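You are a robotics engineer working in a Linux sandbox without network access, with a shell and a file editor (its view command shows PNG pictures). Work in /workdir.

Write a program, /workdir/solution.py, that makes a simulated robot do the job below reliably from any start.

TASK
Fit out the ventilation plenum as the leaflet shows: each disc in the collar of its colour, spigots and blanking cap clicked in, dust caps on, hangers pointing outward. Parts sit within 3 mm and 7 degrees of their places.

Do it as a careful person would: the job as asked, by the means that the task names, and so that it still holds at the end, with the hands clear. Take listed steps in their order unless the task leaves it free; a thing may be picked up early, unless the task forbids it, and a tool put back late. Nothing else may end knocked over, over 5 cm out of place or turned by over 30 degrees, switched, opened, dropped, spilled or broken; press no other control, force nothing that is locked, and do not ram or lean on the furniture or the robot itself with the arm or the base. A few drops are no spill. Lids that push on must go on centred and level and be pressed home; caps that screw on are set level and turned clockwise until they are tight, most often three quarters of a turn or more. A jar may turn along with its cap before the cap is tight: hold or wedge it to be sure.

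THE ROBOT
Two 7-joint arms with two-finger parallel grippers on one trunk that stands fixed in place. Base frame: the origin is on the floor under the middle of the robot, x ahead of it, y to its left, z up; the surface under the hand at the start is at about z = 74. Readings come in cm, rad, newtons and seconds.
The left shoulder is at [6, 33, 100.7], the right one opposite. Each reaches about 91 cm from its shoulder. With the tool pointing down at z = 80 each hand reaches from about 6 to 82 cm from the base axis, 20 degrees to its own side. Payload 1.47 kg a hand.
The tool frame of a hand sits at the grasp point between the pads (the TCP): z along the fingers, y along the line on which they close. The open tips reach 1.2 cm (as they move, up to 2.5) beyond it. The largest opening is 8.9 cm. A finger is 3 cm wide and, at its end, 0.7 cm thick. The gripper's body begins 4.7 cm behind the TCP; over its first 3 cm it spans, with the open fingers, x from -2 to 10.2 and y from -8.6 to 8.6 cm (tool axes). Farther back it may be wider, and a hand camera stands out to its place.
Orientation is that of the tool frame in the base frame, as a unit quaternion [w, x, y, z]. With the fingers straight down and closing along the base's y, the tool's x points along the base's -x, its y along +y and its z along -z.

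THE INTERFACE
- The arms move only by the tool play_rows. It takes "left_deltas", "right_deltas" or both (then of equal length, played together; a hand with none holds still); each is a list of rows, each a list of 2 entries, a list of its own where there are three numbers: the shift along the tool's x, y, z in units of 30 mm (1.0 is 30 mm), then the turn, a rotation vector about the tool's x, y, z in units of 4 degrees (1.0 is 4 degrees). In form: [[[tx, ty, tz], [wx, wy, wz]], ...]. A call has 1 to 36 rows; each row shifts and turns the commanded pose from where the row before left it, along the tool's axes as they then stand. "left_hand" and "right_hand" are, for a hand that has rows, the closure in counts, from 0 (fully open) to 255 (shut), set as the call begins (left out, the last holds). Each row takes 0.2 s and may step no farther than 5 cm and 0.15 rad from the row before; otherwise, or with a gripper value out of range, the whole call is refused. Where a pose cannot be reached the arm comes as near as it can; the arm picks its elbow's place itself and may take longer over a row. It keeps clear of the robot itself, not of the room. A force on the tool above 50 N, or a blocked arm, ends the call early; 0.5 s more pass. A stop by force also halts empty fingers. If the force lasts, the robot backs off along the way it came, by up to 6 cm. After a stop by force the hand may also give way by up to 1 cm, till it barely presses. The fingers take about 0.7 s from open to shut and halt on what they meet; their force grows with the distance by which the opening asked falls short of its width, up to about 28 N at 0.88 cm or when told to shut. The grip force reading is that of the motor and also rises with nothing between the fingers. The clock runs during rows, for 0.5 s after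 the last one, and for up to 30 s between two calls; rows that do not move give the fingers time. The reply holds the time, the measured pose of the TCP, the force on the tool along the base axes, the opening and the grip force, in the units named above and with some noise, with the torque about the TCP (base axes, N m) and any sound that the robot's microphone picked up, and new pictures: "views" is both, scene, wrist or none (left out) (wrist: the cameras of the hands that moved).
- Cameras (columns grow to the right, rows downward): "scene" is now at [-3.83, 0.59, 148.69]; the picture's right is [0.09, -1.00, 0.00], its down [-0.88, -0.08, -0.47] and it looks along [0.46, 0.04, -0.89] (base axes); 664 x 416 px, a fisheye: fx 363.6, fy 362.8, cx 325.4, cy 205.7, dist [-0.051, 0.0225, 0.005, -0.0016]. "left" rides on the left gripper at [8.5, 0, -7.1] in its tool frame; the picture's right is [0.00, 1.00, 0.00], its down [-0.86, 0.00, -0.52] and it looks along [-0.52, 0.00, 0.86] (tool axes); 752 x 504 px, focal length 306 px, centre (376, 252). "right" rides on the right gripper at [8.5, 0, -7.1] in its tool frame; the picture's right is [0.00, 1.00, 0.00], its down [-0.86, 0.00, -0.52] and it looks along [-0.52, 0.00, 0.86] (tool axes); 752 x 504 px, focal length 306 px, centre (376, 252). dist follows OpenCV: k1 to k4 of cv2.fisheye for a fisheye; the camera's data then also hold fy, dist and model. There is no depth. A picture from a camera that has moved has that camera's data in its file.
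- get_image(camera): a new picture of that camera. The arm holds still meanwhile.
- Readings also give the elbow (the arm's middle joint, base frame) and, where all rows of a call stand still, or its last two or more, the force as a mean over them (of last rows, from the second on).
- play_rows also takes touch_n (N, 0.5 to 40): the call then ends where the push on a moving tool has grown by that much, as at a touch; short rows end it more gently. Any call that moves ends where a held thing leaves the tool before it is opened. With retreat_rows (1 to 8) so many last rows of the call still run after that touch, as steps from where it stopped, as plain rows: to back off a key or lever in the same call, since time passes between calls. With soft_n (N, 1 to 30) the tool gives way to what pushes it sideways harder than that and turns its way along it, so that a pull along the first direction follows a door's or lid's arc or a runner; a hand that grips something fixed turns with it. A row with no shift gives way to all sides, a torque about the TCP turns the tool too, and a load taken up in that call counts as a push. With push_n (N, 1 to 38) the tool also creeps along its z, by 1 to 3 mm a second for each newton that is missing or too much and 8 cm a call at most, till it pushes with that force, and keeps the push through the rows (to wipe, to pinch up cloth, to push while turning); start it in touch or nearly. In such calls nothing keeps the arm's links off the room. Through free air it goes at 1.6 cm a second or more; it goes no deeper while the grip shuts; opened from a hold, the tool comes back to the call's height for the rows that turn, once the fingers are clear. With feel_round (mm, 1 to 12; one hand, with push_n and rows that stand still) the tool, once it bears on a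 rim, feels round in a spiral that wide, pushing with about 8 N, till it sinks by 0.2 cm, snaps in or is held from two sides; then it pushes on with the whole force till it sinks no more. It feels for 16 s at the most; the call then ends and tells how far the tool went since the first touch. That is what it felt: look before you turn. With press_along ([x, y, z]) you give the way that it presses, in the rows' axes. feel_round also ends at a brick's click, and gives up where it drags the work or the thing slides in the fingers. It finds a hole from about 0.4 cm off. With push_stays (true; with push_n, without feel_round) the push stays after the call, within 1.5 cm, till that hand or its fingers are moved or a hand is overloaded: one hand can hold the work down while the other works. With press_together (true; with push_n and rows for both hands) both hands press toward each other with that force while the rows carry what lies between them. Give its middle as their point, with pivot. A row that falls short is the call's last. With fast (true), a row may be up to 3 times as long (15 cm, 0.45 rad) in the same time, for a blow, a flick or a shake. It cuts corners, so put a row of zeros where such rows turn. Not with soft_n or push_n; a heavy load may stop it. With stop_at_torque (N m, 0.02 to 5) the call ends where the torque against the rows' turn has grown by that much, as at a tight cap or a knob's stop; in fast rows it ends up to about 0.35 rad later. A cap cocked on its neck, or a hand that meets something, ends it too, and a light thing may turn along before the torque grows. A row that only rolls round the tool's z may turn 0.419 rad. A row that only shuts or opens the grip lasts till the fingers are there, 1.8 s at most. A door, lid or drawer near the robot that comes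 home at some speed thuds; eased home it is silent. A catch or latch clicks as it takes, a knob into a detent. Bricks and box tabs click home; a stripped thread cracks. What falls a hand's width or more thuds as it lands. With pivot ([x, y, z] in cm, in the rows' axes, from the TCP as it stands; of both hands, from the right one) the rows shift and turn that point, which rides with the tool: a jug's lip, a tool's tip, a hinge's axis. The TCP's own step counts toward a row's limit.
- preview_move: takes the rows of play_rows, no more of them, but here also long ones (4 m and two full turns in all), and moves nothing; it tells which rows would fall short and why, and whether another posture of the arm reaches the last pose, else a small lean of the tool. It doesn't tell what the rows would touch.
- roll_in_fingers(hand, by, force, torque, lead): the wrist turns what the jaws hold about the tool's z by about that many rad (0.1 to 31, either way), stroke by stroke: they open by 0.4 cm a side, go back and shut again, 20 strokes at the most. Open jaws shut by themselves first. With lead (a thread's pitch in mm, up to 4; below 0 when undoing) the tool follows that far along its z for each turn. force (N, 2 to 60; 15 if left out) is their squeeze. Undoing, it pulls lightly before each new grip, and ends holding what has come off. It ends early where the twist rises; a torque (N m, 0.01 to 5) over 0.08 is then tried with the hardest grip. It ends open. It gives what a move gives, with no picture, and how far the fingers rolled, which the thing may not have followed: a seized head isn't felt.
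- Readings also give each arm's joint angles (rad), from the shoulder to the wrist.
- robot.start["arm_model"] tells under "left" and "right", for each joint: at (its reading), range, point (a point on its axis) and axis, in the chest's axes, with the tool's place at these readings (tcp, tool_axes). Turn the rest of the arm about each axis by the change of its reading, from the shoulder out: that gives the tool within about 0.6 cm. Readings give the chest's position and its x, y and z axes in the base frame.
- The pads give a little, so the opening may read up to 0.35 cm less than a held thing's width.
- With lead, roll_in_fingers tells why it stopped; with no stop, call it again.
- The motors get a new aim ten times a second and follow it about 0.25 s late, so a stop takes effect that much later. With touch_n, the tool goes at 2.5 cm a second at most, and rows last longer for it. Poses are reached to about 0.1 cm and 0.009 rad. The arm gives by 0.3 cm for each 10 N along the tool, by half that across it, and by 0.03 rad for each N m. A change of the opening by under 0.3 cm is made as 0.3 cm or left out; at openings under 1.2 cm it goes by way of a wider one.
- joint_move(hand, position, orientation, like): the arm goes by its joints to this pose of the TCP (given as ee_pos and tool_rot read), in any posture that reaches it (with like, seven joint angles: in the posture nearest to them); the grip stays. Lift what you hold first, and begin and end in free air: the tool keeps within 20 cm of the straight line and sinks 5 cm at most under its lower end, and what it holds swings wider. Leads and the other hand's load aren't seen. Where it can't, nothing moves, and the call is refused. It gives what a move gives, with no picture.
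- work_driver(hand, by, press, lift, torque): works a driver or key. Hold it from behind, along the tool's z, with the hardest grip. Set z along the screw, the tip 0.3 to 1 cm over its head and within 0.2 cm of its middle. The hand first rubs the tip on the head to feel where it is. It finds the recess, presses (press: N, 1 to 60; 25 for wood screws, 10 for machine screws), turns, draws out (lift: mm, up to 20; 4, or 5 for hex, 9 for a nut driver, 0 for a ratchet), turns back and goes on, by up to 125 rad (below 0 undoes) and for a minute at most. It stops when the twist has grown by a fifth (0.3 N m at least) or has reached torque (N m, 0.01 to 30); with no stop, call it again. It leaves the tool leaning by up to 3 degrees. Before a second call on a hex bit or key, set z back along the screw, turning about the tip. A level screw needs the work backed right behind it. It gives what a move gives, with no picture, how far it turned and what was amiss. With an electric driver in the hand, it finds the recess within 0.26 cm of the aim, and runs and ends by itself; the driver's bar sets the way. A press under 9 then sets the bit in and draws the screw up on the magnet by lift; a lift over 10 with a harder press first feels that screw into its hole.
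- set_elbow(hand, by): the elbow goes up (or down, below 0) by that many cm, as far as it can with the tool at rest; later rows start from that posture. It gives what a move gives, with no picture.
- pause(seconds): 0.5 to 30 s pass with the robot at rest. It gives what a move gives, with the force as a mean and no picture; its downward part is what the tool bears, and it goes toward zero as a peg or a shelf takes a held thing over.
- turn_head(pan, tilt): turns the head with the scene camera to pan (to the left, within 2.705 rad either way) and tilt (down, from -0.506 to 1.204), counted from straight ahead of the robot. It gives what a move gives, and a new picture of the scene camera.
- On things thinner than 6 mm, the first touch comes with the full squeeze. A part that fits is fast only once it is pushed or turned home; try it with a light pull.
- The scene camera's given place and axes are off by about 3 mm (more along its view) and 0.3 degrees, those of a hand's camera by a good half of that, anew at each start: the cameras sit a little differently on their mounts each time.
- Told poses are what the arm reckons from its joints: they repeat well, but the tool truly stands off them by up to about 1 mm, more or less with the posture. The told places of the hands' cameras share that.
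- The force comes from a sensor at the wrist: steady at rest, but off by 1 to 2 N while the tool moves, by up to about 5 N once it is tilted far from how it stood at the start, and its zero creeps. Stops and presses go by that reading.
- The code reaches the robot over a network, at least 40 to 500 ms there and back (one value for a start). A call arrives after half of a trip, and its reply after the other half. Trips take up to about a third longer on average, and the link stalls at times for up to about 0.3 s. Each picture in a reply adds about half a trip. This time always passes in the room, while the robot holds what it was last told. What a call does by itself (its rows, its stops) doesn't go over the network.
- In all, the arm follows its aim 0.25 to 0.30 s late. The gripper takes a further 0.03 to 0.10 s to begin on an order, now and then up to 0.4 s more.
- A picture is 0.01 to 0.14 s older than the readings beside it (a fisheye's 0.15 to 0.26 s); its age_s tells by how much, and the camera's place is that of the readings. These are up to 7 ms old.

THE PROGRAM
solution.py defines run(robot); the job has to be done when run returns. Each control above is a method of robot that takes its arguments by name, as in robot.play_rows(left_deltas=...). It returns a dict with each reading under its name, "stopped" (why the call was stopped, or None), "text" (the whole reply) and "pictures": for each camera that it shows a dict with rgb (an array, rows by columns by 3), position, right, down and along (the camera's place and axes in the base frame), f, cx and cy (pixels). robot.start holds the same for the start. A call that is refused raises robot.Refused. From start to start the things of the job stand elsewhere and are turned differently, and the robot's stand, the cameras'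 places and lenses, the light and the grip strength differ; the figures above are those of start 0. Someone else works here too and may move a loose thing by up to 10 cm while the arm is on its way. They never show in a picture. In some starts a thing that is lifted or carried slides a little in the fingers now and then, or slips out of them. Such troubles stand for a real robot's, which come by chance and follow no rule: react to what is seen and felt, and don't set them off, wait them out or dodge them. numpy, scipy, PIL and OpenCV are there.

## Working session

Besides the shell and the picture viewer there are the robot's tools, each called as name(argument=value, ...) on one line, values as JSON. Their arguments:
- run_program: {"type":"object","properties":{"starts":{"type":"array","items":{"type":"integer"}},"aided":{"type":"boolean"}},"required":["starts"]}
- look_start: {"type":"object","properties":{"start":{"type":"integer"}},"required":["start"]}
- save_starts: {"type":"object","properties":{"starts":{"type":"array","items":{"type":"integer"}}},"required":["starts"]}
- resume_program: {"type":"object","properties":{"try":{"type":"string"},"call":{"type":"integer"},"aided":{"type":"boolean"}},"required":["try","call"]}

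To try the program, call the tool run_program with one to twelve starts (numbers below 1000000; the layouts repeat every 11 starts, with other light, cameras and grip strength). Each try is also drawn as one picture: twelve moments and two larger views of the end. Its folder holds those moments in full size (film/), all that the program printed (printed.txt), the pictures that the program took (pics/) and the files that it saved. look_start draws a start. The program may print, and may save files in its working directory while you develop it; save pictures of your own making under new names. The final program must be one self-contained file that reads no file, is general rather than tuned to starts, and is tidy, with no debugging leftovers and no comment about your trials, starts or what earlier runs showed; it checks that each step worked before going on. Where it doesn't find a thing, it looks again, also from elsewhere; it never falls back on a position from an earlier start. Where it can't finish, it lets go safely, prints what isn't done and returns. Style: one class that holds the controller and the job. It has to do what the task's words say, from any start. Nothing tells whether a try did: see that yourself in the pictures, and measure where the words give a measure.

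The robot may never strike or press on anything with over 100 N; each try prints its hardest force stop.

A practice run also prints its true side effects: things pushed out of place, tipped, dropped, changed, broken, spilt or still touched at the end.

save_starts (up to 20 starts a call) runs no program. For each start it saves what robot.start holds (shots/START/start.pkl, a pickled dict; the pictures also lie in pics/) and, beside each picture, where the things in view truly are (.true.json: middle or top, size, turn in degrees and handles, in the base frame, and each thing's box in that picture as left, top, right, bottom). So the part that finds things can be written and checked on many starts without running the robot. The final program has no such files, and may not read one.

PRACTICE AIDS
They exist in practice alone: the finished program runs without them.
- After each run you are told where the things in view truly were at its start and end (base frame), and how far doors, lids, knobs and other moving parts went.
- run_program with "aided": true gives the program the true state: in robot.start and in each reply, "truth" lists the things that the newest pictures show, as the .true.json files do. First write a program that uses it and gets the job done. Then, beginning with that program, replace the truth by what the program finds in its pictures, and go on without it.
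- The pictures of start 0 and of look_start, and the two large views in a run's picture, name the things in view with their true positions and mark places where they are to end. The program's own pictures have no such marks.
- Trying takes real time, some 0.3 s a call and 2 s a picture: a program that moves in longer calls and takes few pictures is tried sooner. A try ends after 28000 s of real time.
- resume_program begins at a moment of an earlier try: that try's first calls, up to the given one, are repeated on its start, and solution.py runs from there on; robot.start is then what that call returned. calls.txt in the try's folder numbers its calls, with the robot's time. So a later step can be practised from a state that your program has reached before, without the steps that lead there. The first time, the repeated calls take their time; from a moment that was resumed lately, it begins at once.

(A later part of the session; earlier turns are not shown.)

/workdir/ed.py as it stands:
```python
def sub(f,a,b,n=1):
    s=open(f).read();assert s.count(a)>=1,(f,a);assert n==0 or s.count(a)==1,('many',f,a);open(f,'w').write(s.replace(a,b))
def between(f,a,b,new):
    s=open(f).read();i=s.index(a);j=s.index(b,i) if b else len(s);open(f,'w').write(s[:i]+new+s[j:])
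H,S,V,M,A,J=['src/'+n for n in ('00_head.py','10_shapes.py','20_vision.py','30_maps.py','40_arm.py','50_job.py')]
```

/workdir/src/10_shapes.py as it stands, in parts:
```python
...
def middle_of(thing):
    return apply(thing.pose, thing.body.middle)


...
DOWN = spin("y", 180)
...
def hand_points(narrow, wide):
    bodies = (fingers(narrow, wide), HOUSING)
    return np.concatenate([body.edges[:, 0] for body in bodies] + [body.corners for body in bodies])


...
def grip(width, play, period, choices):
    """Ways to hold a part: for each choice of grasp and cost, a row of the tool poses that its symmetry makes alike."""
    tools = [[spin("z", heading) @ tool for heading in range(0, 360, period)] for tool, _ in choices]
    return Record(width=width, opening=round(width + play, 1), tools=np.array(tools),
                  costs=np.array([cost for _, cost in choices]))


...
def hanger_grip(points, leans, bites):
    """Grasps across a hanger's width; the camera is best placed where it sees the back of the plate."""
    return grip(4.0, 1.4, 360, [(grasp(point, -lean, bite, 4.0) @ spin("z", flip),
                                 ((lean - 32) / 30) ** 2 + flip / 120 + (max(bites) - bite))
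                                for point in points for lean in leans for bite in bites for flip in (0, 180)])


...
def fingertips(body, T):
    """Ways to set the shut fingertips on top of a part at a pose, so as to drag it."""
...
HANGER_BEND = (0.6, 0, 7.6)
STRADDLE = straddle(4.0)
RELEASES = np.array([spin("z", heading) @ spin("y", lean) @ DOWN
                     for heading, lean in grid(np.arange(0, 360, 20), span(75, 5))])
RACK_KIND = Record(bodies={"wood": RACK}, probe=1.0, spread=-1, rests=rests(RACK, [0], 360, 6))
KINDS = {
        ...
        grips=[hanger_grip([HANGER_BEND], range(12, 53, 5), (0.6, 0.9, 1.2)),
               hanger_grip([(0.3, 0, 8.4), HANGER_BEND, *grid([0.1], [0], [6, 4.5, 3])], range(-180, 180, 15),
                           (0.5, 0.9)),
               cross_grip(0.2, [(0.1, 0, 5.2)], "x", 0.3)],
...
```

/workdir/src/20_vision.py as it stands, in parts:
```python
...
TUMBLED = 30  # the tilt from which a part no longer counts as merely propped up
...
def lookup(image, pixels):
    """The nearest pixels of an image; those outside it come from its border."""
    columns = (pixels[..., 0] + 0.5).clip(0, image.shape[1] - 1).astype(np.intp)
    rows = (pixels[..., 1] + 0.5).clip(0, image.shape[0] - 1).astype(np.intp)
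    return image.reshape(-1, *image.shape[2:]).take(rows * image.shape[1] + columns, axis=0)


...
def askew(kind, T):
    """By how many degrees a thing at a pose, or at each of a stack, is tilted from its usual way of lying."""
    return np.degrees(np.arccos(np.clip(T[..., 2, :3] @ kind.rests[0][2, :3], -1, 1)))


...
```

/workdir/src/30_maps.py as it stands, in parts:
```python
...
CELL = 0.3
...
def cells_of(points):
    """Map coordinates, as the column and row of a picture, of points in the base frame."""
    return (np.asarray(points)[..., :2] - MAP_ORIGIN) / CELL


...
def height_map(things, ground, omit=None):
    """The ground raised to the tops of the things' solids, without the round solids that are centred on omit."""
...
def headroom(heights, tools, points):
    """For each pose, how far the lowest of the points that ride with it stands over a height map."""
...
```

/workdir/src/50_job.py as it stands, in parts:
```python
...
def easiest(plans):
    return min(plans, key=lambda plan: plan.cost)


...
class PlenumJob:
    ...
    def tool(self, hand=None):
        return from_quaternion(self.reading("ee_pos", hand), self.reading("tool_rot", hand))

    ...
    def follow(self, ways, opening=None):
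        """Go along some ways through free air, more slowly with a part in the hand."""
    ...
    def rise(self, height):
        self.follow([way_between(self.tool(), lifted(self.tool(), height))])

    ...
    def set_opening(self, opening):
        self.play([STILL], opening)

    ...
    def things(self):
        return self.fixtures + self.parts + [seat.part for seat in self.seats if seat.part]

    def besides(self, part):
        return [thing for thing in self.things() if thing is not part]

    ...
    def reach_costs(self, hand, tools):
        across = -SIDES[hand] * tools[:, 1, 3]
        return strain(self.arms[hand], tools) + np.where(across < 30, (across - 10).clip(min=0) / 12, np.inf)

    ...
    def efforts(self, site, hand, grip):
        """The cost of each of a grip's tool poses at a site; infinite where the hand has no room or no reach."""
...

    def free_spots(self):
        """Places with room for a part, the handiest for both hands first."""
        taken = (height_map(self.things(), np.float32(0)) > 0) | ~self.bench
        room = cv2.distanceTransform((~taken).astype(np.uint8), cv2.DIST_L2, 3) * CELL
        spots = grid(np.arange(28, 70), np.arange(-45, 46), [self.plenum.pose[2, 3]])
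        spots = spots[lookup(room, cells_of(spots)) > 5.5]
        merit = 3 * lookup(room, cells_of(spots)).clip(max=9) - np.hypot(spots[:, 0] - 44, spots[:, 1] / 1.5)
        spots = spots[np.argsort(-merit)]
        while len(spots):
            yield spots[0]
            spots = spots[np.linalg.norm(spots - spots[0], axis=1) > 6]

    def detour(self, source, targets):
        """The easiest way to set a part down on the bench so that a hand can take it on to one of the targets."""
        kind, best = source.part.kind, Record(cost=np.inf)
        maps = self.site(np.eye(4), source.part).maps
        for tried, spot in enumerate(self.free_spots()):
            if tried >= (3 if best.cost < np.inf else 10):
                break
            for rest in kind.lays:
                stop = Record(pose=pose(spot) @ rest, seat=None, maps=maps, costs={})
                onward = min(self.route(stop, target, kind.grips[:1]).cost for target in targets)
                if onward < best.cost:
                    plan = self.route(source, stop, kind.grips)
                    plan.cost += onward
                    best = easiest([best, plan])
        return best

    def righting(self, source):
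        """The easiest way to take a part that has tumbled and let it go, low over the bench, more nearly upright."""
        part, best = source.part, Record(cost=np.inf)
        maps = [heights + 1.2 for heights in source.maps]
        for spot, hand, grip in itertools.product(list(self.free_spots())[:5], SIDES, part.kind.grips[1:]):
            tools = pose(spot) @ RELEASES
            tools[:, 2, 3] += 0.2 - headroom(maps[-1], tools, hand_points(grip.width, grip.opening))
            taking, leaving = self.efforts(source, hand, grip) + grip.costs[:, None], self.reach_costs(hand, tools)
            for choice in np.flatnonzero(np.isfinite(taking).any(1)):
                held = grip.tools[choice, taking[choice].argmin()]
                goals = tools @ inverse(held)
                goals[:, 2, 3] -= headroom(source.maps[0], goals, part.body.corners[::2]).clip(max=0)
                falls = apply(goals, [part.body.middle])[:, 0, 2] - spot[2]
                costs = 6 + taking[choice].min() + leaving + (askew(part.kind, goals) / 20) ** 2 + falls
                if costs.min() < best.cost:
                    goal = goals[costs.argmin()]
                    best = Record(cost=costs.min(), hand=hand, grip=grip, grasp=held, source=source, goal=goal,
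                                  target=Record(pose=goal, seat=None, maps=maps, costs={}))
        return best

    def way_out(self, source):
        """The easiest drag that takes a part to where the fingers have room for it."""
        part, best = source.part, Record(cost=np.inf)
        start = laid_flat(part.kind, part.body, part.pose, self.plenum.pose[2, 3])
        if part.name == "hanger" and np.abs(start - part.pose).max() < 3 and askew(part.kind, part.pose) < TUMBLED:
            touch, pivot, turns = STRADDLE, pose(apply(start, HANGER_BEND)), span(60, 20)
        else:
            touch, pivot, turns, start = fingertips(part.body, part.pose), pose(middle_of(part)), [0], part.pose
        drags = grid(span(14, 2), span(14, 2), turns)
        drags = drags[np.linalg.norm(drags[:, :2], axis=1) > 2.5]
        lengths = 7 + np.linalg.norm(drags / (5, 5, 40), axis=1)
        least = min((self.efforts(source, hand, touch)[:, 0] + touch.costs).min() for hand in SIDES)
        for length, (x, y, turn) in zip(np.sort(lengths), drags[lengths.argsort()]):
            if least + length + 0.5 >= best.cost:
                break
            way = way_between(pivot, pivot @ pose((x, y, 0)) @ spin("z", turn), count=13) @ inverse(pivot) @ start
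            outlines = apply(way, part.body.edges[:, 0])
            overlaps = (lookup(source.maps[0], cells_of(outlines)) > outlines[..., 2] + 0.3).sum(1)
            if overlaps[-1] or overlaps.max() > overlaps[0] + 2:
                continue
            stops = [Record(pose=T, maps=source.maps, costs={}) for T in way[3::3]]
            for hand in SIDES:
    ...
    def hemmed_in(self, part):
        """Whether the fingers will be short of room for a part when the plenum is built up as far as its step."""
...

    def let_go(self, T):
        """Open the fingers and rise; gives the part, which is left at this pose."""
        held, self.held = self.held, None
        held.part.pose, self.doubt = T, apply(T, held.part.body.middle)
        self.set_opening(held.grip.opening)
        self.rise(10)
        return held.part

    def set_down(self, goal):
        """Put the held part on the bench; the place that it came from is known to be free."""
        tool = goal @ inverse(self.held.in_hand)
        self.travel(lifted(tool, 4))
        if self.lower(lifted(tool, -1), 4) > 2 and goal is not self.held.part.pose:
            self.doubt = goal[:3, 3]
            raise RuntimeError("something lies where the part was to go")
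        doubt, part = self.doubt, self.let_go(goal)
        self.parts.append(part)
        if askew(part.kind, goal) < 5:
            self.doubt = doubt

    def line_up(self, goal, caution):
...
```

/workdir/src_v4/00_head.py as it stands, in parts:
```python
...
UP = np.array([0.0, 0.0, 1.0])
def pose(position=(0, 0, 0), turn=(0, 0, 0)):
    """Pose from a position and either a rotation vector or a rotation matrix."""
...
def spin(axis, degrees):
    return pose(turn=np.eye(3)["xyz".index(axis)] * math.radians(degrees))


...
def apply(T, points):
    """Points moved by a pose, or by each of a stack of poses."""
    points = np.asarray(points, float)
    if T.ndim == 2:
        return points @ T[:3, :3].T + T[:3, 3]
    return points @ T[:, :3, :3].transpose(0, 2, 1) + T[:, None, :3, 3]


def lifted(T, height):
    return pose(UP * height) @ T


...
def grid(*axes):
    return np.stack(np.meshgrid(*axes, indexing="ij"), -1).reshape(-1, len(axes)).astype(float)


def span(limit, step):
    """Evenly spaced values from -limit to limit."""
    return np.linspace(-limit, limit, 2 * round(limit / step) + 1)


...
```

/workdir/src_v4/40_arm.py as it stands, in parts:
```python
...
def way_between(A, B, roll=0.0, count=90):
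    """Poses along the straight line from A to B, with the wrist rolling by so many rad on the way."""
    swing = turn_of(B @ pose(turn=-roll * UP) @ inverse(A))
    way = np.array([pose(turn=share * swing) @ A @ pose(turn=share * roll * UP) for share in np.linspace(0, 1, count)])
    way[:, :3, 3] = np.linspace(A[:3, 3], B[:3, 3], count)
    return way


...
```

```bash
cd /workdir && export OMP_NUM_THREADS=1 OPENBLAS_NUM_THREADS=1; cat > e6.py <<'E'
from ed import *
between(S,'RELEASES = ','RACK_KIND =','''RELEASES = np.array([spin("z", heading) @ spin("y", lean) @ spin("x", slope) @ DOWN
                     for heading, lean, slope in grid(np.arange(0, 360, 20), span(70, 7), span(54, 27))
                     if math.hypot(lean, slope) < 71])
''')
sub(S,'''hanger_grip([(0.3, 0, 8.4), HANGER_BEND, *grid([0.1], [0], [6, 4.5, 3])], range(-180, 180, 15),
                           (0.5, 0.9)),''','''hanger_grip([HANGER_BEND, *grid([0.3, 2.2], [0], [8.4]), *grid([0.1], [0], [6, 4.5, 3])],
                           range(-180, 180, 15), (0.5, 0.9)),''')
sub(J,'list(self.free_spots())[:5]','list(self.free_spots())[:8]')
sub(J,'''            tools = pose(spot) @ RELEASES
            tools[:, 2, 3] += 0.2 - headroom(maps[-1], tools, hand_points(grip.width, grip.opening))
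            taking, leaving = self.efforts(source, hand, grip) + grip.costs[:, None], self.reach_costs(hand, tools)
''','''            taking, tools = self.efforts(source, hand, grip) + grip.costs[:, None], pose(spot) @ RELEASES
            if np.isinf(taking).all():
                continue
            tools[:, 2, 3] += 0.2 - headroom(maps[-1], tools, hand_points(grip.width, grip.opening))
            leaving = self.reach_costs(hand, tools) + self.reach_costs(hand, lifted(tools, 8))
            tools, leaving = tools[np.isfinite(leaving)], leaving[np.isfinite(leaving)] / 2
''')
sub(J,'''                costs = 6 + taking[choice].min() + leaving + (askew(part.kind, goals) / 20) ** 2 + falls
                if costs.min() < best.cost:
''','''                costs = 6 + taking[choice].min() + leaving + (askew(part.kind, goals) / 20) ** 2 + (falls / 2) ** 2
                if costs.min(initial=np.inf) < best.cost:
''')
sub(J,'''    def let_go(self, T):
        """Open the fingers and rise; gives the part, which is left at this pose."""
''','''    def let_go(self, T, back=0):
        """Open the fingers, draw them back so far and rise; gives the part, which is left at this pose."""
''')
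sub(J,'''        self.set_opening(held.grip.opening)
        self.rise(10)
        return held.part
''','''        self.set_opening(held.grip.opening)
        clear = self.tool() @ pose(-back * UP)
        self.follow([way_between(self.tool(), clear), way_between(clear, lifted(clear, 10))])
        return held.part
''')
sub(J,'''        doubt, part = self.doubt, self.let_go(goal)
        self.parts.append(part)
        if askew(part.kind, goal) < 5:
            self.doubt = doubt
''','''        doubt, topples = self.doubt, askew(self.held.part.kind, goal) > 5
        self.parts.append(self.let_go(goal, 4 * topples))
        if not topples:
            self.doubt = doubt
''')
E
python3 e6.py; (timeout 570 python3 ttumble.py 0 10 20 30 40 50 60 70 80 12 14 16 32 34 13 27 > o0.txt 2>&1 &  timeout 570 python3 ttumble.py 5 15 25 35 45 55 65 75 85 22 11 33 36 17 > o1.txt 2>&1; wait); cat o0.txt o1.txt
```

```text
0 hanger ok 91deg at [53. -4.] wall 5 4s: r13 w0.2 L1/57 91>34>0 d0.4 | r4 w4.0 L11/11 0>0>0 d0.0 | SEAT 1 L34
10 hanger ok 161deg at [ 56. -23.] wall 6 6s: DRAG 11 [-0. -4.] | DRAG 11 [-2. -2.] | r35 w4.0 L30/70 161>61>0 d0.8 | SEAT 1 L34
20 hanger ok 161deg at [ 47. -27.] wall 27 5s: r30 w4.0 L30/70 161>61>0 d0.0 | SEAT 2 L39
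30 hanger ok 161deg at [76.  1.] wall 8 9s: DRAG 12 [4. 2.] | r30 w4.0 L30/70 161>61>0 d0.0 | SEAT 2 L34
40 hanger LOOP 161deg at [55. -3.] wall 7 67s: DRAG 11 [-0. -4.] | DRAG 11 [-0. -4.] | DRAG 11 [-0. -4.] | DRAG 11 [-0.  4.] | DRAG 11 [-0. -4.] | DRAG 12 [-0.  4.] | DRAG 11 [-0.  4.] | DRAG 11 [-0. -4.] | DRAG 13 [ 2. -2.] | DRAG 11 [-2. -2.] | DRAG 12 [ 2. -2.] | DRAG 11 [-2.  2.]
50 hanger ok 161deg at [ 44. -18.] wall 11 6s: r26 w4.0 L45/63 161>53>0 d0.1 | SEAT 3 L39
60 hanger ok 90deg at [ 72. -43.] wall 34 3s: r12 w0.2 L30/55 90>26>0 d0.0 | r4 w4.0 L11/11 0>0>0 d0.0 | SEAT 1 L39
70 hanger ok 161deg at [ 61. -24.] wall 17 5s: r31 w4.0 L30/70 161>61>0 d0.0 | SEAT 1 L34
80 hanger ok 105deg at [ 83. -20.] wall 12 5s: DRAG 13 [-2. -2.] | r12 w0.2 L47/54 105>23>0 d0.0 | SEAT 2 L34
12 blanking cap ok 146deg at [72. 23.] wall 16 4s: l31 w6.0 L16/70 146>80>0 d0.3 | SEAT 0 L0
14 dust cap ok 145deg at [46. 13.] wall 7 14s: l24 w5.8 L11/70 145>70>68 d0.5 | l11 w5.8 L19/35 68>15>0 d0.7 | SEAT 1 L0
16 disc ok 136deg at [65. 25.] wall 3 3s: DRAG 11 [2. 2.] | l16 w5.0 L37/70 136>30>0 d2.0 | SEAT 0 L0
32 blanking cap ok 145deg at [86. 42.] wall 32 4s: l20 w6.0 L27/70 145>50>0 d0.6 | SEAT 1 L10
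34 dust cap ok 166deg at [ 56. -28.] wall 8 12s: r32 w5.8 L33/70 166>90>90 d0.3 | r14 w5.8 L30/42 90>28>0 d0.7 | SEAT 0 L0
13 spigot ok 180deg at [43. 12.] wall 6 5s: r23 w5.6 L70/49 180>61>59 d0.7 | l4 w5.6 L34/40 59>0>0 d0.0 | SEAT 0 L0
27 blanking cap ok 146deg at [48. 42.] wall 19 5s: l19 w6.0 L26/70 146>50>0 d0.6 | SEAT 0 L0
5 hanger ok 161deg at [ 62. -20.] wall 16 5s: l34 w4.0 L30/70 161>61>0 d0.8 | SEAT 1 L39
15 hanger ok 91deg at [ 51. -18.] wall 15 4s: r13 w0.2 L1/57 91>34>0 d0.4 | SEAT 2 L34
25 hanger ok 161deg at [ 60. -31.] wall 20 5s: DRAG 11 [-2. -2.] | r28 w4.0 L45/63 161>53>0 d0.1 | SEAT 2 L39
35 hanger ok 53deg at [ 59. -35.] wall 18 4s: r15 w0.2 L44/57 53>39>0 d0.6 | r4 w4.0 L11/11 0>0>0 d0.0 | SEAT 1 L34
45 hanger ok 161deg at [ 59. -34.] wall 10 11s: DRAG 11 [ 2. -2.] | r33 w4.0 L30/70 161>61>0 d0.7 | SEAT 3 L54
55 hanger ok 161deg at [57.  9.] wall 9 47s: DRAG 12 [-2. -2.] | DRAG 12 [-0. -6.] | DRAG 12 [-0.  4.] | DRAG 12 [-0. -4.] | DRAG 13 [-0.  4.] | DRAG 12 [-0. -4.] | DRAG 13 [  2. -14.] | r26 w4.0 L45/63 161>53>0 d0.1 | SEAT 3 L39
65 hanger ok 90deg at [ 75. -12.] wall 6 3s: r15 w0.2 L15/57 90>39>0 d0.6 | r4 w4.0 L11/11 0>0>0 d0.0 | SEAT 1 L34
75 hanger ok 162deg at [ 45. -14.] wall 6 15s: DRAG 11 [-4. -0.] | DRAG 11 [-2. -2.] | l33 w4.0 L30/70 162>61>0 d0.8 | SEAT 2 L39
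85 hanger ok 90deg at [ 48. -35.] wall 12 4s: r13 w0.2 L30/57 90>25>0 d0.0 | SEAT 3 L34
22 blanking cap ok 125deg at [43. 46.] wall 18 5s: l19 w6.0 L20/66 125>46>0 d1.3 | SEAT 1 L10
11 disc ok 137deg at [ 47. -23.] wall 23 4s: DRAG 11 [-2.  2.] | l21 w5.0 L37/42 137>58>0 d0.7 | SEAT 1 L0
33 spigot ok 93deg at [57. 30.] wall 3 3s: l17 w5.6 L8/42 93>48>59 d-0.1 | l5 w5.6 L23/70 59>0>0 d0.0 | SEAT 1 L0
36 disc ok 136deg at [78. 45.] wall 34 2s: l19 w5.0 L17/70 136>50>0 d1.2 | SEAT 0 L10
17 blanking cap ok 145deg at [42. 29.] wall 12 6s: l19 w6.0 L28/70 145>50>0 d0.6 | SEAT 0 L0
```

```bash
cd /workdir && export OMP_NUM_THREADS=1 OPENBLAS_NUM_THREADS=1; cat > e7.py <<'E'
from ed import *
between(J,'    def free_spots(','    def detour(','''    def room_at(self, points, things):
        """How far each point lies from the nearest of some things and from the bench's edge."""
        free = self.bench & (height_map(things, np.float32(0)) == 0)
        return CELL * lookup(cv2.distanceTransform(free.astype(np.uint8), cv2.DIST_L2, 3), cells_of(points))

    def free_spots(self):
        """Places with room for a part, the handiest for both hands first."""
        spots = grid(np.arange(28, 70), np.arange(-45, 46), [self.plenum.pose[2, 3]])
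        room = self.room_at(spots, self.things())
        merit = 3 * room.clip(max=9) - np.hypot(spots[:, 0] - 44, spots[:, 1] / 1.5)
        spots = spots[room > 5.5][np.argsort(-merit[room > 5.5])]
        while len(spots):
            yield spots[0]
            spots = spots[np.linalg.norm(spots - spots[0], axis=1) > 6]

''')
between(J,'        if part.name == "hanger" and np.abs(start','        least = min(','''        if part.name == "hanger" and np.abs(start - part.pose).max() < 3 and askew(part.kind, part.pose) < TUMBLED:
            touch, pivot, turns, room = STRADDLE, pose(apply(start, HANGER_BEND)), span(60, 20), 0
        else:
            start = part.pose
            touch, pivot, turns, room = fingertips(part.body, start), pose(middle_of(part)), [0], 12
        drags = grid(span(14, 2), span(14, 2), turns)
        drags = drags[np.linalg.norm(drags[:, :2], axis=1) > 2.5]
        lengths = 7 + np.linalg.norm(drags / (5, 5, 40), axis=1)
        lengths += (room - self.room_at(apply(pivot, drags), self.besides(part))).clip(min=0)
''')
E
python3 e7.py; (timeout 570 python3 ttumble.py 10 40 30 80 16 $(seq 42 2 120) > o0.txt 2>&1 &  timeout 570 python3 ttumble.py 25 45 55 75 11 $(seq 41 2 120)  > o1.txt 2>&1; wait); cat o0.txt o1.txt | cut -c1-230
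```

```text
10 hanger ok 161deg at [ 56. -23.] wall 6 8s: DRAG 18 [-2. -4.] | DRAG 18 [-2. -2.] | r34 w4.0 L30/70 161>61>0 d0.7 | SEAT 1 L34
40 hanger LOOP 161deg at [55. -3.] wall 7 74s: DRAG 17 [-0.  4.] | DRAG 17 [-0. -4.] | DRAG 17 [-0.  4.] | DRAG 18 [-0. -4.] | DRAG 18 [-0. -8.] | DRAG 17 [ 2. -4.] | DRAG 17 [-0. -4.] | DRAG 17 [-0.  4.] | DRAG 17 [-0. -4.] | DRA
30 hanger ok 161deg at [76.  1.] wall 8 9s: DRAG 19 [4. 2.] | r30 w4.0 L30/70 161>61>0 d0.0 | SEAT 2 L34
80 hanger ok 105deg at [ 83. -20.] wall 12 5s: DRAG 20 [-2.  8.] | r12 w0.2 L47/54 105>23>0 d0.0 | SEAT 2 L34
16 disc ok 136deg at [65. 25.] wall 3 4s: DRAG 14 [6. 8.] | l18 w5.0 L27/70 136>40>0 d1.7 | SEAT 0 L0
42 blanking cap ok 146deg at [42. 49.] wall 28 5s: l19 w6.0 L26/70 146>50>0 d0.6 | SEAT 0 L0
44 dust cap ok 144deg at [49. 59.] wall 31 14s: l21 w5.8 L18/70 144>60>67 d0.5 | l11 w5.8 L20/35 67>15>0 d0.7 | SEAT 0 L0
46 disc ok 136deg at [62. 24.] wall 11 3s: l22 w5.0 L8/70 136>60>0 d0.9 | SEAT 0 L0
48 spigot ok 180deg at [50. 36.] wall 13 3s: l23 w5.6 L70/49 180>61>59 d0.7 | SEAT 5 L30
50 hanger ok 161deg at [ 44. -18.] wall 11 7s: r26 w4.0 L45/63 161>53>0 d0.1 | SEAT 3 L39
52 blanking cap ok 145deg at [52. 24.] wall 15 7s: l23 w6.0 L15/70 145>60>0 d0.5 | SEAT 1 L0
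54 dust cap ok 145deg at [ 55. -36.] wall 22 6s: r18 w5.8 L55/42 145>48>0 d0.4 | SEAT 1 L0
56 disc ok 137deg at [67. 47.] wall 39 3s: l15 w5.0 L37/70 137>30>0 d1.8 | SEAT 0 L0
58 spigot ok 94deg at [47.  3.] wall 9 1s: l5 w5.6 L32/70 94>0>0 d0.0 | SEAT 0 L0
60 hanger ok 90deg at [ 72. -43.] wall 34 4s: r12 w0.2 L30/55 90>26>0 d0.0 | r4 w4.0 L11/11 0>0>0 d0.0 | SEAT 1 L39
62 blanking cap ok 146deg at [40. 27.] wall 10 6s: r20 w6.0 L36/70 146>40>0 d0.8 | SEAT 2 L0
64 dust cap ok 68deg at [ 46. -14.] wall 8 7s: l11 w5.8 L19/35 68>15>0 d0.7 | SEAT 1 L0
66 disc ok 136deg at [37. -4.] wall 4 5s: DRAG 17 [ 4. -6.] | r19 w5.0 L27/70 136>40>0 d1.4 | SEAT 1 L0
68 spigot ok 94deg at [78.  6.] wall 9 5s: r12 w5.6 L39/42 94>18>0 d-0.0 | SEAT 1 L0
70 hanger ok 161deg at [ 61. -24.] wall 17 6s: r31 w4.0 L30/70 161>61>0 d0.0 | SEAT 1 L34
72 blanking cap ok 146deg at [47. 39.] wall 20 5s: l19 w6.0 L26/70 146>50>0 d0.6 | SEAT 3 L10
74 dust cap ok 145deg at [ 49. -25.] wall 6 8s: r15 w5.8 L65/42 145>38>0 d0.5 | SEAT 0 L0
76 disc ok 136deg at [50. 29.] wall 18 4s: l20 w5.0 L18/70 136>50>0 d1.2 | SEAT 0 L0
78 spigot ok 94deg at [73.  7.] wall 9 5s: l14 w5.6 L10/70 94>30>0 d-0.0 | SEAT 1 L0
80 hanger ok 105deg at [ 83. -20.] wall 12 5s: DRAG 20 [-2.  8.] | r12 w0.2 L47/54 105>23>0 d0.0 | SEAT 2 L34
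82 blanking cap ok 146deg at [67. 26.] wall 4 5s: l22 w6.0 L19/70 146>60>0 d0.5 | SEAT 1 L0
84 dust cap ok 90deg at [ 27. -14.] wall 7 8s: l13 w5.8 L31/42 90>18>0 d1.0 | SEAT 0 L0
86 disc ok 137deg at [ 73. -18.] wall 14 3s: r24 w5.0 L8/70 137>60>0 d1.2 | SEAT 3 L20
88 spigot ok 94deg at [42. 41.] wall 15 1s: l3 w5.6 L45/50 94>0>0 d0.0 | SEAT 0 L0
90 hanger LOOP 161deg at [69.  5.] wall 4 76s: DRAG 18 [4. 2.] | DRAG 18 [ 0. -4.] | DRAG 18 [0. 4.] | DRAG 19 [ 0. -4.] | DRAG 19 [0. 4.] | DRAG 20 [ 0. -4.] | DRAG 21 [ 0. -4.] | DRAG 19 [0. 4.] | DRAG 21 [0. 4.] | DRAG 21 [ 0. 
92 blanking cap ok 146deg at [35. 27.] wall 6 6s: r30 w6.0 L16/70 146>80>0 d0.3 | SEAT 0 L0
94 dust cap ok 123deg at [39. 11.] wall 4 9s: DRAG 16 [ 2. 14.] | l12 w5.8 L45/63 123>17>0 d1.0 | SEAT 0 L0
96 disc ok 136deg at [ 70. -23.] wall 6 4s: DRAG 17 [6. 2.] | r23 w5.0 L17/70 136>60>0 d0.9 | SEAT 1 L0
98 spigot ok 94deg at [48. 33.] wall 19 1s: l3 w5.6 L44/50 94>0>0 d0.0 | SEAT 0 L0
100 hanger ok 161deg at [ 54. -25.] wall 8 5s: DRAG 16 [-6. -2.] | r27 w4.0 L45/63 161>53>0 d0.1 | SEAT 5 L59
102 blanking cap ok 146deg at [64. 24.] wall 11 5s: l30 w6.0 L9/70 146>80>0 d0.3 | SEAT 1 L10
104 dust cap ok 180deg at [45. 14.] wall 4 8s: r25 w5.8 L40/70 180>70>68 d0.5 | SEAT 2 L58
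106 disc ok 136deg at [53. 21.] wall 3 4s: l23 w5.0 L17/70 136>60>0 d1.0 | SEAT 1 L0
108 spigot ok 93deg at [40. -8.] wall 7 1s: l5 w5.6 L32/70 93>0>0 d0.0 | SEAT 0 L0
110 hanger ok 162deg at [59. -2.] wall 9 20s: DRAG 18 [-2. -2.] | DRAG 18 [0. 4.] | DRAG 18 [-2. -4.] | l33 w4.0 L30/70 162>61>0 d0.8 | SEAT 3 L39
112 blanking cap ok 146deg at [85. 27.] wall 24 11s: DRAG 14 [-2.  8.] | l28 w6.0 L16/70 146>80>0 d0.3 | SEAT 0 L0
114 dust cap ok 144deg at [37. -9.] wall 4 19s: l34 w5.8 L10/49 144>91>145 d1.7 | l25 w5.8 L11/70 145>70>68 d0.5 | l11 w5.8 L19/35 68>15>0 d0.7 | SEAT 1 L0
116 disc ok 137deg at [57. 21.] wall 5 4s: DRAG 15 [4. 4.] | l15 w5.0 L37/70 137>30>0 d1.8 | SEAT 0 L0
118 spigot ok 180deg at [69. 16.] wall 9 5s: l24 w5.6 L40/70 180>70>94 d0.0 | l4 w5.6 L54/40 94>0>0 d0.0 | SEAT 1 L0
120 hanger ok 54deg at [ 67. -20.] wall 6 4s: DRAG 20 [6. 4.] | r15 w0.2 L43/57 54>39>0 d0.6 | r4 w4.0 L11/11 0>0>0 d0.0 | SEAT 1 L34
25 hanger ok 161deg at [ 60. -31.] wall 20 4s: DRAG 15 [-6.  2.] | r30 w4.0 L30/70 161>61>0 d0.0 | SEAT 2 L49
45 hanger ok 161deg at [ 59. -34.] wall 10 35s: DRAG 16 [-6.  2.] | DRAG 16 [ 2. -2.] | DRAG 15 [-2.  2.] | DRAG 16 [ 2. -2.] | DRAG 16 [-2.  2.] | DRAG 17 [-2. -2.] | r39 w4.0 L15/70 161>76>0 d0.0 | SEAT 2 L34
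55 hanger ok 161deg at [57.  9.] wall 9 57s: DRAG 19 [-2. -6.] | DRAG 19 [-0. -4.] | DRAG 18 [-0.  4.] | DRAG 19 [-0. -4.] | DRAG 18 [-0.  4.] | DRAG 20 [-0.  4.] | DRAG 18 [-0. -4.] | DRAG 21 [-2. -2.] | r35 w4.0 L30/70 161>61>0 
75 hanger ok 162deg at [ 45. -14.] wall 6 60s: DRAG 17 [-4. -0.] | DRAG 17 [-0. -4.] | DRAG 17 [0. 4.] | DRAG 17 [ 0. -4.] | DRAG 17 [0. 4.] | DRAG 18 [ 0. -4.] | DRAG 19 [0. 4.] | DRAG 19 [-2. -2.] | l33 w4.0 L30/70 162>61>0 d0.8
11 disc ok 137deg at [ 47. -23.] wall 23 4s: DRAG 15 [14. -8.] | r20 w5.0 L17/70 137>50>0 d1.2 | SEAT 0 L0
41 disc ok 137deg at [58. 23.] wall 16 3s: r22 w5.0 L20/70 137>50>0 d1.2 | SEAT 1 L0
43 spigot ok 94deg at [ 78. -33.] wall 22 4s: r14 w5.6 L19/70 94>30>0 d-0.0 | SEAT 0 L0
45 hanger ok 161deg at [ 59. -34.] wall 10 34s: DRAG 16 [-6.  2.] | DRAG 16 [ 2. -2.] | DRAG 15 [-2.  2.] | DRAG 16 [ 2. -2.] | DRAG 16 [-2.  2.] | DRAG 17 [-2. -2.] | r39 w4.0 L15/70 161>76>0 d0.0 | SEAT 2 L34
47 blanking cap ok 145deg at [50. 32.] wall 19 5s: l18 w6.0 L27/70 145>50>0 d0.6 | SEAT 1 L10
49 dust cap ok 180deg at [ 57. -18.] wall 13 10s: r24 w5.8 L40/70 180>70>68 d0.5 | SEAT 3 L48
51 disc ok 136deg at [40. 53.] wall 35 3s: l23 w5.0 L17/70 136>60>0 d0.9 | SEAT 0 L0
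53 spigot ok 94deg at [72. 36.] wall 12 4s: l11 w5.6 L35/42 94>18>0 d0.0 | SEAT 0 L0
55 hanger ok 161deg at [57.  9.] wall 9 56s: DRAG 19 [-2. -6.] | DRAG 19 [-0. -4.] | DRAG 18 [-0.  4.] | DRAG 19 [-0. -4.] | DRAG 18 [-0.  4.] | DRAG 20 [-0.  4.] | DRAG 18 [-0. -4.] | DRAG 21 [-2. -2.] | r35 w4.0 L30/70 161>61>0 
57 blanking cap ok 125deg at [82. 22.] wall 18 7s: DRAG 14 [ 2. 14.] | l15 w6.0 L47/42 125>38>0 d0.6 | SEAT 0 L0
59 dust cap ok 122deg at [55. 42.] wall 20 6s: l12 w5.8 L43/63 122>17>0 d1.0 | SEAT 1 L0
61 disc ok 136deg at [56. 28.] wall 10 5s: l29 w5.0 L8/42 136>88>136 d0.5 | l20 w5.0 L17/70 136>50>0 d1.2 | SEAT 1 L10
63 spigot ok 94deg at [79. -2.] wall 12 1s: l4 w5.6 L35/60 94>0>0 d0.0 | SEAT 1 L0
65 hanger ok 90deg at [ 75. -12.] wall 6 3s: r15 w0.2 L15/57 90>39>0 d0.6 | r4 w4.0 L11/11 0>0>0 d0.0 | SEAT 1 L34
67 blanking cap ok 125deg at [73. 29.] wall 24 6s: l12 w6.0 L45/63 125>17>0 d1.1 | SEAT 1 L0
69 dust cap ok 67deg at [49. 19.] wall 6 8s: l11 w5.8 L18/35 67>15>0 d0.7 | SEAT 1 L0
71 disc ok 136deg at [ 53. -25.] wall 19 4s: r18 w5.0 L37/63 136>37>0 d1.3 | SEAT 2 L20
73 spigot ok 61deg at [27.  7.] wall 5 1s: r4 w5.6 L35/40 61>0>0 d0.0 | SEAT 0 L0
75 hanger ok 162deg at [ 45. -14.] wall 6 61s: DRAG 17 [-4. -0.] | DRAG 17 [-0. -4.] | DRAG 17 [0. 4.] | DRAG 17 [ 0. -4.] | DRAG 17 [0. 4.] | DRAG 18 [ 0. -4.] | DRAG 19 [0. 4.] | DRAG 19 [-2. -2.] | l33 w4.0 L30/70 162>61>0 d0.8
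77 blanking cap ok 147deg at [41. 37.] wall 9 5s: l27 w6.0 L19/56 147>74>0 d-0.0 | SEAT 1 L0
79 dust cap ok 145deg at [ 48. -47.] wall 32 6s: r15 w5.8 L65/42 145>38>0 d0.5 | SEAT 1 L0
81 disc ok 137deg at [59.  9.] wall 3 5s: DRAG 16 [4. 0.] | r17 w5.0 L37/70 137>30>0 d1.8 | SEAT 0 L0
83 spigot ok 180deg at [72. 11.] wall 11 8s: DRAG 17 [-6. 14.] | l23 w5.6 L70/49 180>61>59 d0.7 | l5 w5.6 L33/60 59>0>0 d0.0 | SEAT 0 L0
85 hanger ok 90deg at [ 48. -35.] wall 12 4s: r13 w0.2 L30/57 90>25>0 d0.0 | SEAT 3 L34
87 blanking cap ok 147deg at [76. 31.] wall 19 5s: l23 w6.0 L19/70 147>60>0 d0.5 | SEAT 1 L10
89 dust cap ok 67deg at [45. -2.] wall 4 0s: SEAT 3 L50
91 disc ok 136deg at [80. 14.] wall 9 2s: l22 w5.0 L17/70 136>60>0 d0.9 | SEAT 1 L10
93 spigot ok 180deg at [ 39. -24.] wall 22 6s: r23 w5.6 L70/49 180>61>59 d0.7 | r4 w5.6 L32/60 59>0>0 d0.0 | SEAT 0 L0
95 hanger ok 161deg at [ 34. -13.] wall 5 5s: r26 w4.0 L45/63 161>53>0 d0.1 | SEAT 1 L34
97 blanking cap ok 146deg at [41. 45.] wall 24 5s: l21 w6.0 L18/70 146>60>0 d0.5 | SEAT 0 L0
99 dust cap ok 179deg at [27. 14.] wall 7 11s: r23 w5.8 L70/42 179>68>67 d0.3 | l4 w5.8 L38/30 67>0>0 d0.0 | SEAT 0 L0
101 disc ok 136deg at [55. 20.] wall 7 5s: DRAG 13 [6. 8.] | l15 w5.0 L37/70 136>30>0 d1.8 | SEAT 1 L10
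103 spigot ok 180deg at [33. 17.] wall 5 5s: r23 w5.6 L70/49 180>61>59 d0.7 | SEAT 4 L40
105 hanger ok 161deg at [ 49. -11.] wall 6 7s: r31 w4.0 L30/70 161>61>0 d0.0 | SEAT 2 L34
107 blanking cap ok 180deg at [40. 52.] wall 45 7s: l23 w6.0 L70/42 180>68>0 d0.2 | SEAT 1 L0
109 dust cap ok 145deg at [ 64. -46.] wall 31 6s: r18 w5.8 L25/70 145>50>0 d0.5 | SEAT 0 L0
111 disc ok 136deg at [62. 16.] wall 8 5s: DRAG 15 [-4.  6.] | l19 w5.0 L18/70 136>50>0 d1.2 | SEAT 0 L0
113 spigot ok 93deg at [ 61. -49.] wall 37 5s: r11 w5.6 L14/70 93>10>0 d0.0 | SEAT 0 L0
115 hanger ok 91deg at [ 57. -23.] wall 15 4s: r12 w0.2 L15/57 91>29>0 d0.0 | SEAT 2 L34
117 blanking cap ok 125deg at [26. 17.] wall 6 8s: DRAG 18 [4. 8.] | l17 w6.0 L19/70 125>40>0 d1.0 | SEAT 1 L0
119 dust cap ok 122deg at [ 49. -14.] wall 10 8s: r12 w5.8 L62/42 122>18>0 d1.0 | SEAT 0 L0
```

```bash
cd /workdir && export OMP_NUM_THREADS=1 OPENBLAS_NUM_THREADS=1; cat > e8.py <<'E'
from ed import *
between(J,'        if plan.cost > 10 and askew(','    def hemmed_in(','''        tumbled = askew(part.kind, part.pose) > TUMBLED
        if plan.cost > 10 and tumbled:
            plan = easiest([plan, self.righting(source)])
        if plan.cost == np.inf or plan.cost > 8 and part.name == "hanger" and not tumbled:
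            plan = easiest([plan, self.way_out(source)])
        return plan

''')
E
python3 e8.py; (timeout 570 python3 ttumble.py 10 40 30 90 110 $(seq 120 10 400) > o0.txt 2>&1 &  timeout 570 python3 ttumble.py 25 45 55 75 $(seq 125 10 400)  > o1.txt 2>&1; wait); cat o0.txt o1.txt | cut -c1-230
```

```text
10 hanger ok 161deg at [ 56. -23.] wall 6 7s: DRAG 18 [-2. -4.] | r50 w4.0 L1/70 161>91>162 d0.0 | r32 w4.0 L31/70 162>61>0 d0.0 | SEAT 2 L39
40 hanger ok 161deg at [55. -3.] wall 7 6s: l41 w4.0 L15/70 161>76>0 d0.2 | SEAT 2 L39
30 hanger ok 161deg at [76.  1.] wall 8 10s: DRAG 19 [4. 2.] | r30 w4.0 L30/70 161>61>0 d0.0 | SEAT 2 L34
90 hanger ok 161deg at [69.  5.] wall 4 13s: DRAG 18 [4. 2.] | l74 w4.0 L30/70 161>121>162 d0.0 | l40 w4.0 L16/70 162>76>76 d0.0 | SEAT 2 L22
110 hanger ok 162deg at [59. -2.] wall 9 13s: DRAG 18 [-2. -2.] | r73 w4.0 L30/70 162>99>161 d2.8 | r21 w4.0 L60/56 161>45>0 d0.0 | SEAT 3 L39
120 hanger ok 54deg at [ 67. -20.] wall 6 5s: DRAG 20 [6. 4.] | r15 w0.2 L43/57 54>39>0 d0.6 | r4 w4.0 L11/11 0>0>0 d0.0 | SEAT 1 L34
130 hanger ok 90deg at [ 46. -19.] wall 14 4s: r14 w0.2 L0/57 90>34>0 d0.4 | SEAT 3 L39
140 hanger ok 161deg at [ 44. -12.] wall 4 12s: DRAG 19 [-4.  0.] | r21 w4.0 L60/56 161>45>0 d0.0 | SEAT 2 L34
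150 hanger ok 161deg at [ 44. -20.] wall 6 7s: DRAG 16 [-4. -4.] | l41 w4.0 L15/70 161>76>0 d0.2 | SEAT 2 L39
160 hanger ok 162deg at [ 53. -24.] wall 10 14s: r41 w4.0 L15/70 162>76>76 d0.2 | r11 w0.2 L16/54 76>18>0 d0.0 | SEAT 2 L34
170 hanger ok 162deg at [ 39. -30.] wall 29 4s: r26 w4.0 L46/63 162>53>0 d0.1 | SEAT 2 L34
180 hanger ok 90deg at [ 56. -30.] wall 25 4s: r13 w0.2 L0/57 90>34>0 d0.4 | SEAT 3 L39
190 hanger ok 161deg at [ 83. -15.] wall 7 6s: DRAG 19 [-0. -4.] | r41 w4.0 L15/70 161>76>76 d0.2 | SEAT 2 L27
200 hanger ok 90deg at [ 63. -23.] wall 11 4s: r13 w0.2 L30/54 90>27>0 d0.1 | r5 w4.0 L11/11 0>0>0 d0.0 | SEAT 2 L34
210 hanger ok 91deg at [73. -9.] wall 10 3s: r15 w0.2 L15/55 91>40>0 d0.1 | SEAT 2 L34
220 hanger ok 161deg at [57.  8.] wall 5 6s: r26 w4.0 L45/63 161>53>0 d0.1 | SEAT 3 L39
230 hanger ok 50deg at [ 65. -26.] wall 9 2s: l13 w0.2 L40/55 50>26>0 d0.0 | SEAT 2 L34
240 hanger ok 161deg at [ 45. -17.] wall 13 9s: DRAG 18 [ 6. -2.] | r30 w4.0 L30/70 161>61>0 d0.0 | SEAT 2 L39
250 hanger ok 90deg at [75.  2.] wall 10 3s: r16 w0.2 L30/57 90>43>0 d0.0 | SEAT 2 L34
260 hanger ok 161deg at [ 63. -13.] wall 11 16s: DRAG 16 [-2. -4.] | l41 w4.0 L15/70 161>76>76 d0.2 | l11 w0.2 L5/54 76>17>0 d0.0 | SEAT 2 L39
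270 hanger ok 90deg at [ 55. -15.] wall 7 6s: DRAG 17 [-2. -2.] | l12 w0.2 L30/55 90>26>0 d0.0 | SEAT 3 L34
280 hanger ok 90deg at [ 53. -23.] wall 20 3s: r13 w0.2 L0/57 90>34>0 d0.4 | SEAT 5 L24
290 hanger ok 161deg at [ 43. -22.] wall 22 8s: r34 w4.0 L30/70 161>61>0 d0.7 | SEAT 3 L39
300 hanger ok 90deg at [ 79. -11.] wall 3 4s: DRAG 20 [ 4. -2.] | r12 w0.2 L30/55 90>26>0 d0.0 | SEAT 2 L34
310 hanger NOPLAN 89deg at [70. -9.] wall 1 5s: disc r1 w1.2 L10/10 0>0>0 d0.0
320 hanger ok 161deg at [ 69. -16.] wall 6 13s: r61 w4.0 L15/70 161>106>162 d0.0 | DRAG 15 [-4. -2.] | r62 w4.0 L15/70 162>106>162 d0.0 | r24 w4.0 L61/54 162>51>0 d0.0 | SEAT 1 L34
330 hanger ok 91deg at [62.  9.] wall 8 4s: r13 w0.2 L15/57 91>29>0 d0.0 | r3 w4.0 L11/11 0>0>0 d0.0 | SEAT 1 L34
340 hanger ok 161deg at [ 78. -25.] wall 16 9s: DRAG 21 [-0. -4.] | r74 w4.0 L30/70 161>99>162 d2.9 | r22 w4.0 L60/63 162>38>0 d1.5 | SEAT 1 L34
350 hanger ok 161deg at [77.  5.] wall 10 5s: l35 w4.0 L30/70 161>61>0 d0.8 | SEAT 2 L39
360 hanger ok 91deg at [ 40. -19.] wall 5 4s: r12 w0.2 L30/55 91>26>0 d0.0 | SEAT 2 L39
370 hanger ok 161deg at [ 45. -12.] wall 6 6s: l31 w4.0 L30/70 161>61>0 d0.0 | SEAT 2 L39
380 hanger ok 90deg at [ 51. -20.] wall 6 4s: r13 w0.2 L15/57 90>29>0 d0.0 | SEAT 2 L34
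390 hanger ok 161deg at [ 59. -17.] wall 14 6s: l42 w4.0 L15/70 161>76>0 d0.0 | SEAT 1 L39
400 hanger ok 59deg at [ 71. -22.] wall 19 4s: r12 w0.2 L34/55 59>26>0 d0.0 | SEAT 3 L39
25 hanger ok 161deg at [ 60. -31.] wall 20 5s: DRAG 15 [-6.  2.] | r30 w4.0 L30/70 161>61>0 d0.0 | SEAT 2 L49
45 hanger ok 161deg at [ 59. -34.] wall 10 6s: r41 w4.0 L15/70 161>76>76 d0.2 | SEAT 2 L17
55 hanger ok 161deg at [57.  9.] wall 9 13s: DRAG 19 [-2. -6.] | r52 w4.0 L0/70 161>91>161 d0.0 | r23 w4.0 L60/56 161>45>0 d0.0 | SEAT 3 L39
75 hanger ok 162deg at [ 45. -14.] wall 6 9s: DRAG 17 [-4. -0.] | l41 w4.0 L15/70 162>76>76 d0.2 | SEAT 2 L27
125 hanger ok 91deg at [ 35. -24.] wall 15 4s: r12 w0.2 L30/55 91>26>0 d0.0 | SEAT 3 L39
135 hanger NOPLAN 161deg at [ 79. -23.] wall 8 13s: spigot r2 w5.6 L20/20 0>0>0 d0.0
145 hanger ok 162deg at [76. -4.] wall 8 9s: DRAG 20 [2. 2.] | l26 w4.0 L45/63 162>53>0 d0.1 | SEAT 2 L34
155 hanger ok 91deg at [ 68. -22.] wall 7 4s: DRAG 23 [ 4. -6.] | r14 w0.2 L1/55 91>35>0 d0.6 | SEAT 2 L34
165 hanger ok 161deg at [ 41. -12.] wall 13 8s: DRAG 18 [ 6. -0.] | l41 w4.0 L15/70 161>76>0 d0.2 | SEAT 2 L39
175 hanger ok 162deg at [ 53. -32.] wall 14 3s: r34 w4.0 L30/70 162>61>0 d0.8 | SEAT 1 L34
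185 hanger ok 91deg at [71.  7.] wall 5 5s: l15 w0.2 L15/57 91>39>0 d0.6 | l5 w4.0 L11/11 0>0>0 d0.0 | SEAT 2 L34
195 hanger ok 161deg at [76.  3.] wall 7 10s: DRAG 19 [4. 0.] | r33 w4.0 L30/70 161>61>0 d0.8 | SEAT 2 L34
205 hanger ok 161deg at [59. -2.] wall 5 8s: DRAG 16 [ 2. -2.] | r31 w4.0 L30/70 161>61>0 d0.0 | SEAT 2 L34
215 hanger ok 161deg at [ 34. -16.] wall 9 9s: DRAG 18 [10.  0.] | r26 w4.0 L45/63 161>53>0 d0.1 | SEAT 3 L39
225 hanger ok 90deg at [ 37. -23.] wall 26 4s: r12 w0.2 L30/55 90>26>0 d0.0 | SEAT 3 L39
235 hanger ok 90deg at [ 72. -10.] wall 20 3s: r13 w0.2 L15/55 90>30>0 d0.3 | SEAT 3 L39
245 hanger ok 162deg at [ 73. -43.] wall 25 7s: r52 w4.0 L0/70 162>91>162 d0.0 | r27 w4.0 L46/63 162>53>0 d0.1 | SEAT 2 L54
255 hanger ok 161deg at [ 58. -31.] wall 12 8s: DRAG 19 [-0. -6.] | r35 w4.0 L30/70 161>61>0 d0.9 | SEAT 4 L19
265 hanger ok 161deg at [ 49. -22.] wall 7 5s: r26 w4.0 L60/54 161>51>0 d0.0 | SEAT 2 L34
275 hanger ok 161deg at [ 59. -20.] wall 24 15s: r62 w4.0 L15/70 161>106>162 d0.0 | r50 w4.0 L1/70 162>91>161 d0.0 | r21 w4.0 L60/56 161>45>0 d0.0 | SEAT 3 L39
285 hanger ok 161deg at [ 60. -18.] wall 7 4s: r31 w4.0 L30/70 161>61>0 d0.0 | SEAT 2 L39
295 hanger ok 90deg at [ 72. -13.] wall 5 4s: r13 w0.2 L15/57 90>29>0 d0.0 | SEAT 2 L34
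305 hanger ok 161deg at [80.  4.] wall 10 6s: r41 w4.0 L15/70 161>76>76 d0.2 | SEAT 2 L27
315 hanger NOPLAN 91deg at [54. -9.] wall 1 2s: 
325 hanger ok 161deg at [ 48. -27.] wall 13 6s: r33 w4.0 L30/70 161>61>0 d0.7 | SEAT 3 L39
335 hanger ok 161deg at [ 71. -18.] wall 18 11s: r50 w4.0 L1/70 161>91>162 d0.0 | r64 w4.0 L15/70 162>106>162 d0.0 | r31 w4.0 L31/70 162>61>0 d0.0 | SEAT 2 L34
345 hanger ok 161deg at [53. -7.] wall 4 9s: DRAG 22 [-6. -2.] | l23 w4.0 L60/56 161>45>0 d0.0 | SEAT 2 L39
355 hanger ok 90deg at [ 83. -18.] wall 12 2s: r12 w0.2 L30/55 90>26>0 d0.0 | SEAT 2 L39
365 hanger ok 91deg at [ 72. -13.] wall 2 6s: DRAG 22 [6. 2.] | r12 w0.2 L15/57 91>29>0 d0.0 | l5 w4.0 L11/11 0>0>0 d0.0 | SEAT 2 L34
375 hanger ok 90deg at [ 69. -17.] wall 6 4s: r13 w0.2 L0/57 90>34>0 d0.4 | r4 w4.0 L11/11 0>0>0 d0.0 | SEAT 2 L34
385 hanger ok 162deg at [64.  3.] wall 8 15s: r51 w4.0 L0/70 162>91>162 d0.0 | r51 w4.0 L1/70 162>91>161 d0.1 | r40 w4.0 L15/70 161>76>76 d0.0 | SEAT 1 L32
395 hanger ok 161deg at [ 78. -15.] wall 8 5s: DRAG 20 [0. 4.] | r31 w4.0 L30/70 161>61>0 d0.0 | r3 w4.0 L24/24 0>0>0 d0.0 | SEAT 1 L34
```

```bash
cd /workdir && ls runs/015_start7 | head -50; grep -n "left the fingers" runs/015_start7/log.txt | head; grep -n -B12 -A6 "left the fingers" runs/015_start7/log.txt | sed -n 30,80p | cut -c1-220
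```

```text
calls.txt
film
film.png
log.txt
meta.pkl
pics
printed.txt
solution.py
state_102.pkl
state_115.pkl
state_129.pkl
state_142.pkl
state_155.pkl
state_169.pkl
state_182.pkl
state_196.pkl
state_209.pkl
state_222.pkl
state_236.pkl
state_31.pkl
state_40.pkl
state_53.pkl
state_66.pkl
state_75.pkl
state_88.pkl
117:  59  122.3  !! set_down: RuntimeError('the part left the fingers')
492: 189  370.3   !! line_up: RuntimeError('the part left the fingers')
493: 189  370.3  !! insert: RuntimeError('the part left the fingers')
489- 188  367.8  insert(grey spigot (38.81,4.02,81.91 y90 t0.0), (38.81,4.02,81.91 y45 t0.0))
490- 188  367.8   line_up((38.81,4.02,81.91 y45 t0.0), 10)
491- 189  370.3    . play right=[19] > r [ 59.49 -14.78  87.27] F[0.2, -0.5, 0.4] w0.0 q[ 0.1  0.4  0.3  1.8 -0.2  1.   0.2] e[ 22. -30. 125.] heard: thud | stopped in row 9 (right hand): the held thing left the tool; th
492: 189  370.3   !! line_up: RuntimeError('the part left the fingers')
493: 189  370.3  !! insert: RuntimeError('the part left the fingers')
494- 189  370.3  look_around([4])
495- 190  371.7   . play right=[3] > r [ 59.43 -14.76  97.42] F[0.6, -0.2, -0.4] w0.0 q[ 0.1  0.3  0.3  1.6 -0.1  1.2  0.1] e[ 20. -30. 127.] 
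496- 191  373.4   . play right=[5] right_hand=0 > r [ 62.91 -15.86  99.53] F[0.1, -0.2, 0.1] w8.87 q[ 0.2  0.2  0.2  1.7 -0.3  1.   0.8] e[ 18. -30. 128.] 
497- 192  373.4   . get_ camera=right > r [ 62.91 -15.86  99.53] F[0.1, -0.2, 0.1] w8.87 
498- 193  375.7   . play right=[6] right_hand=0 > r [ 61.53 -11.9   99.57] F[-0.2, -0.5, 0.4] w8.87 q[-0.1  0.3  0.4  1.7  0.1  1.  -0.6] e[ 18. -31. 128.] 
499- 194  375.7   . get_ camera=right > r [ 61.53 -11.9   99.57] F[-0.2, -0.5, 0.4] w8.87 
```

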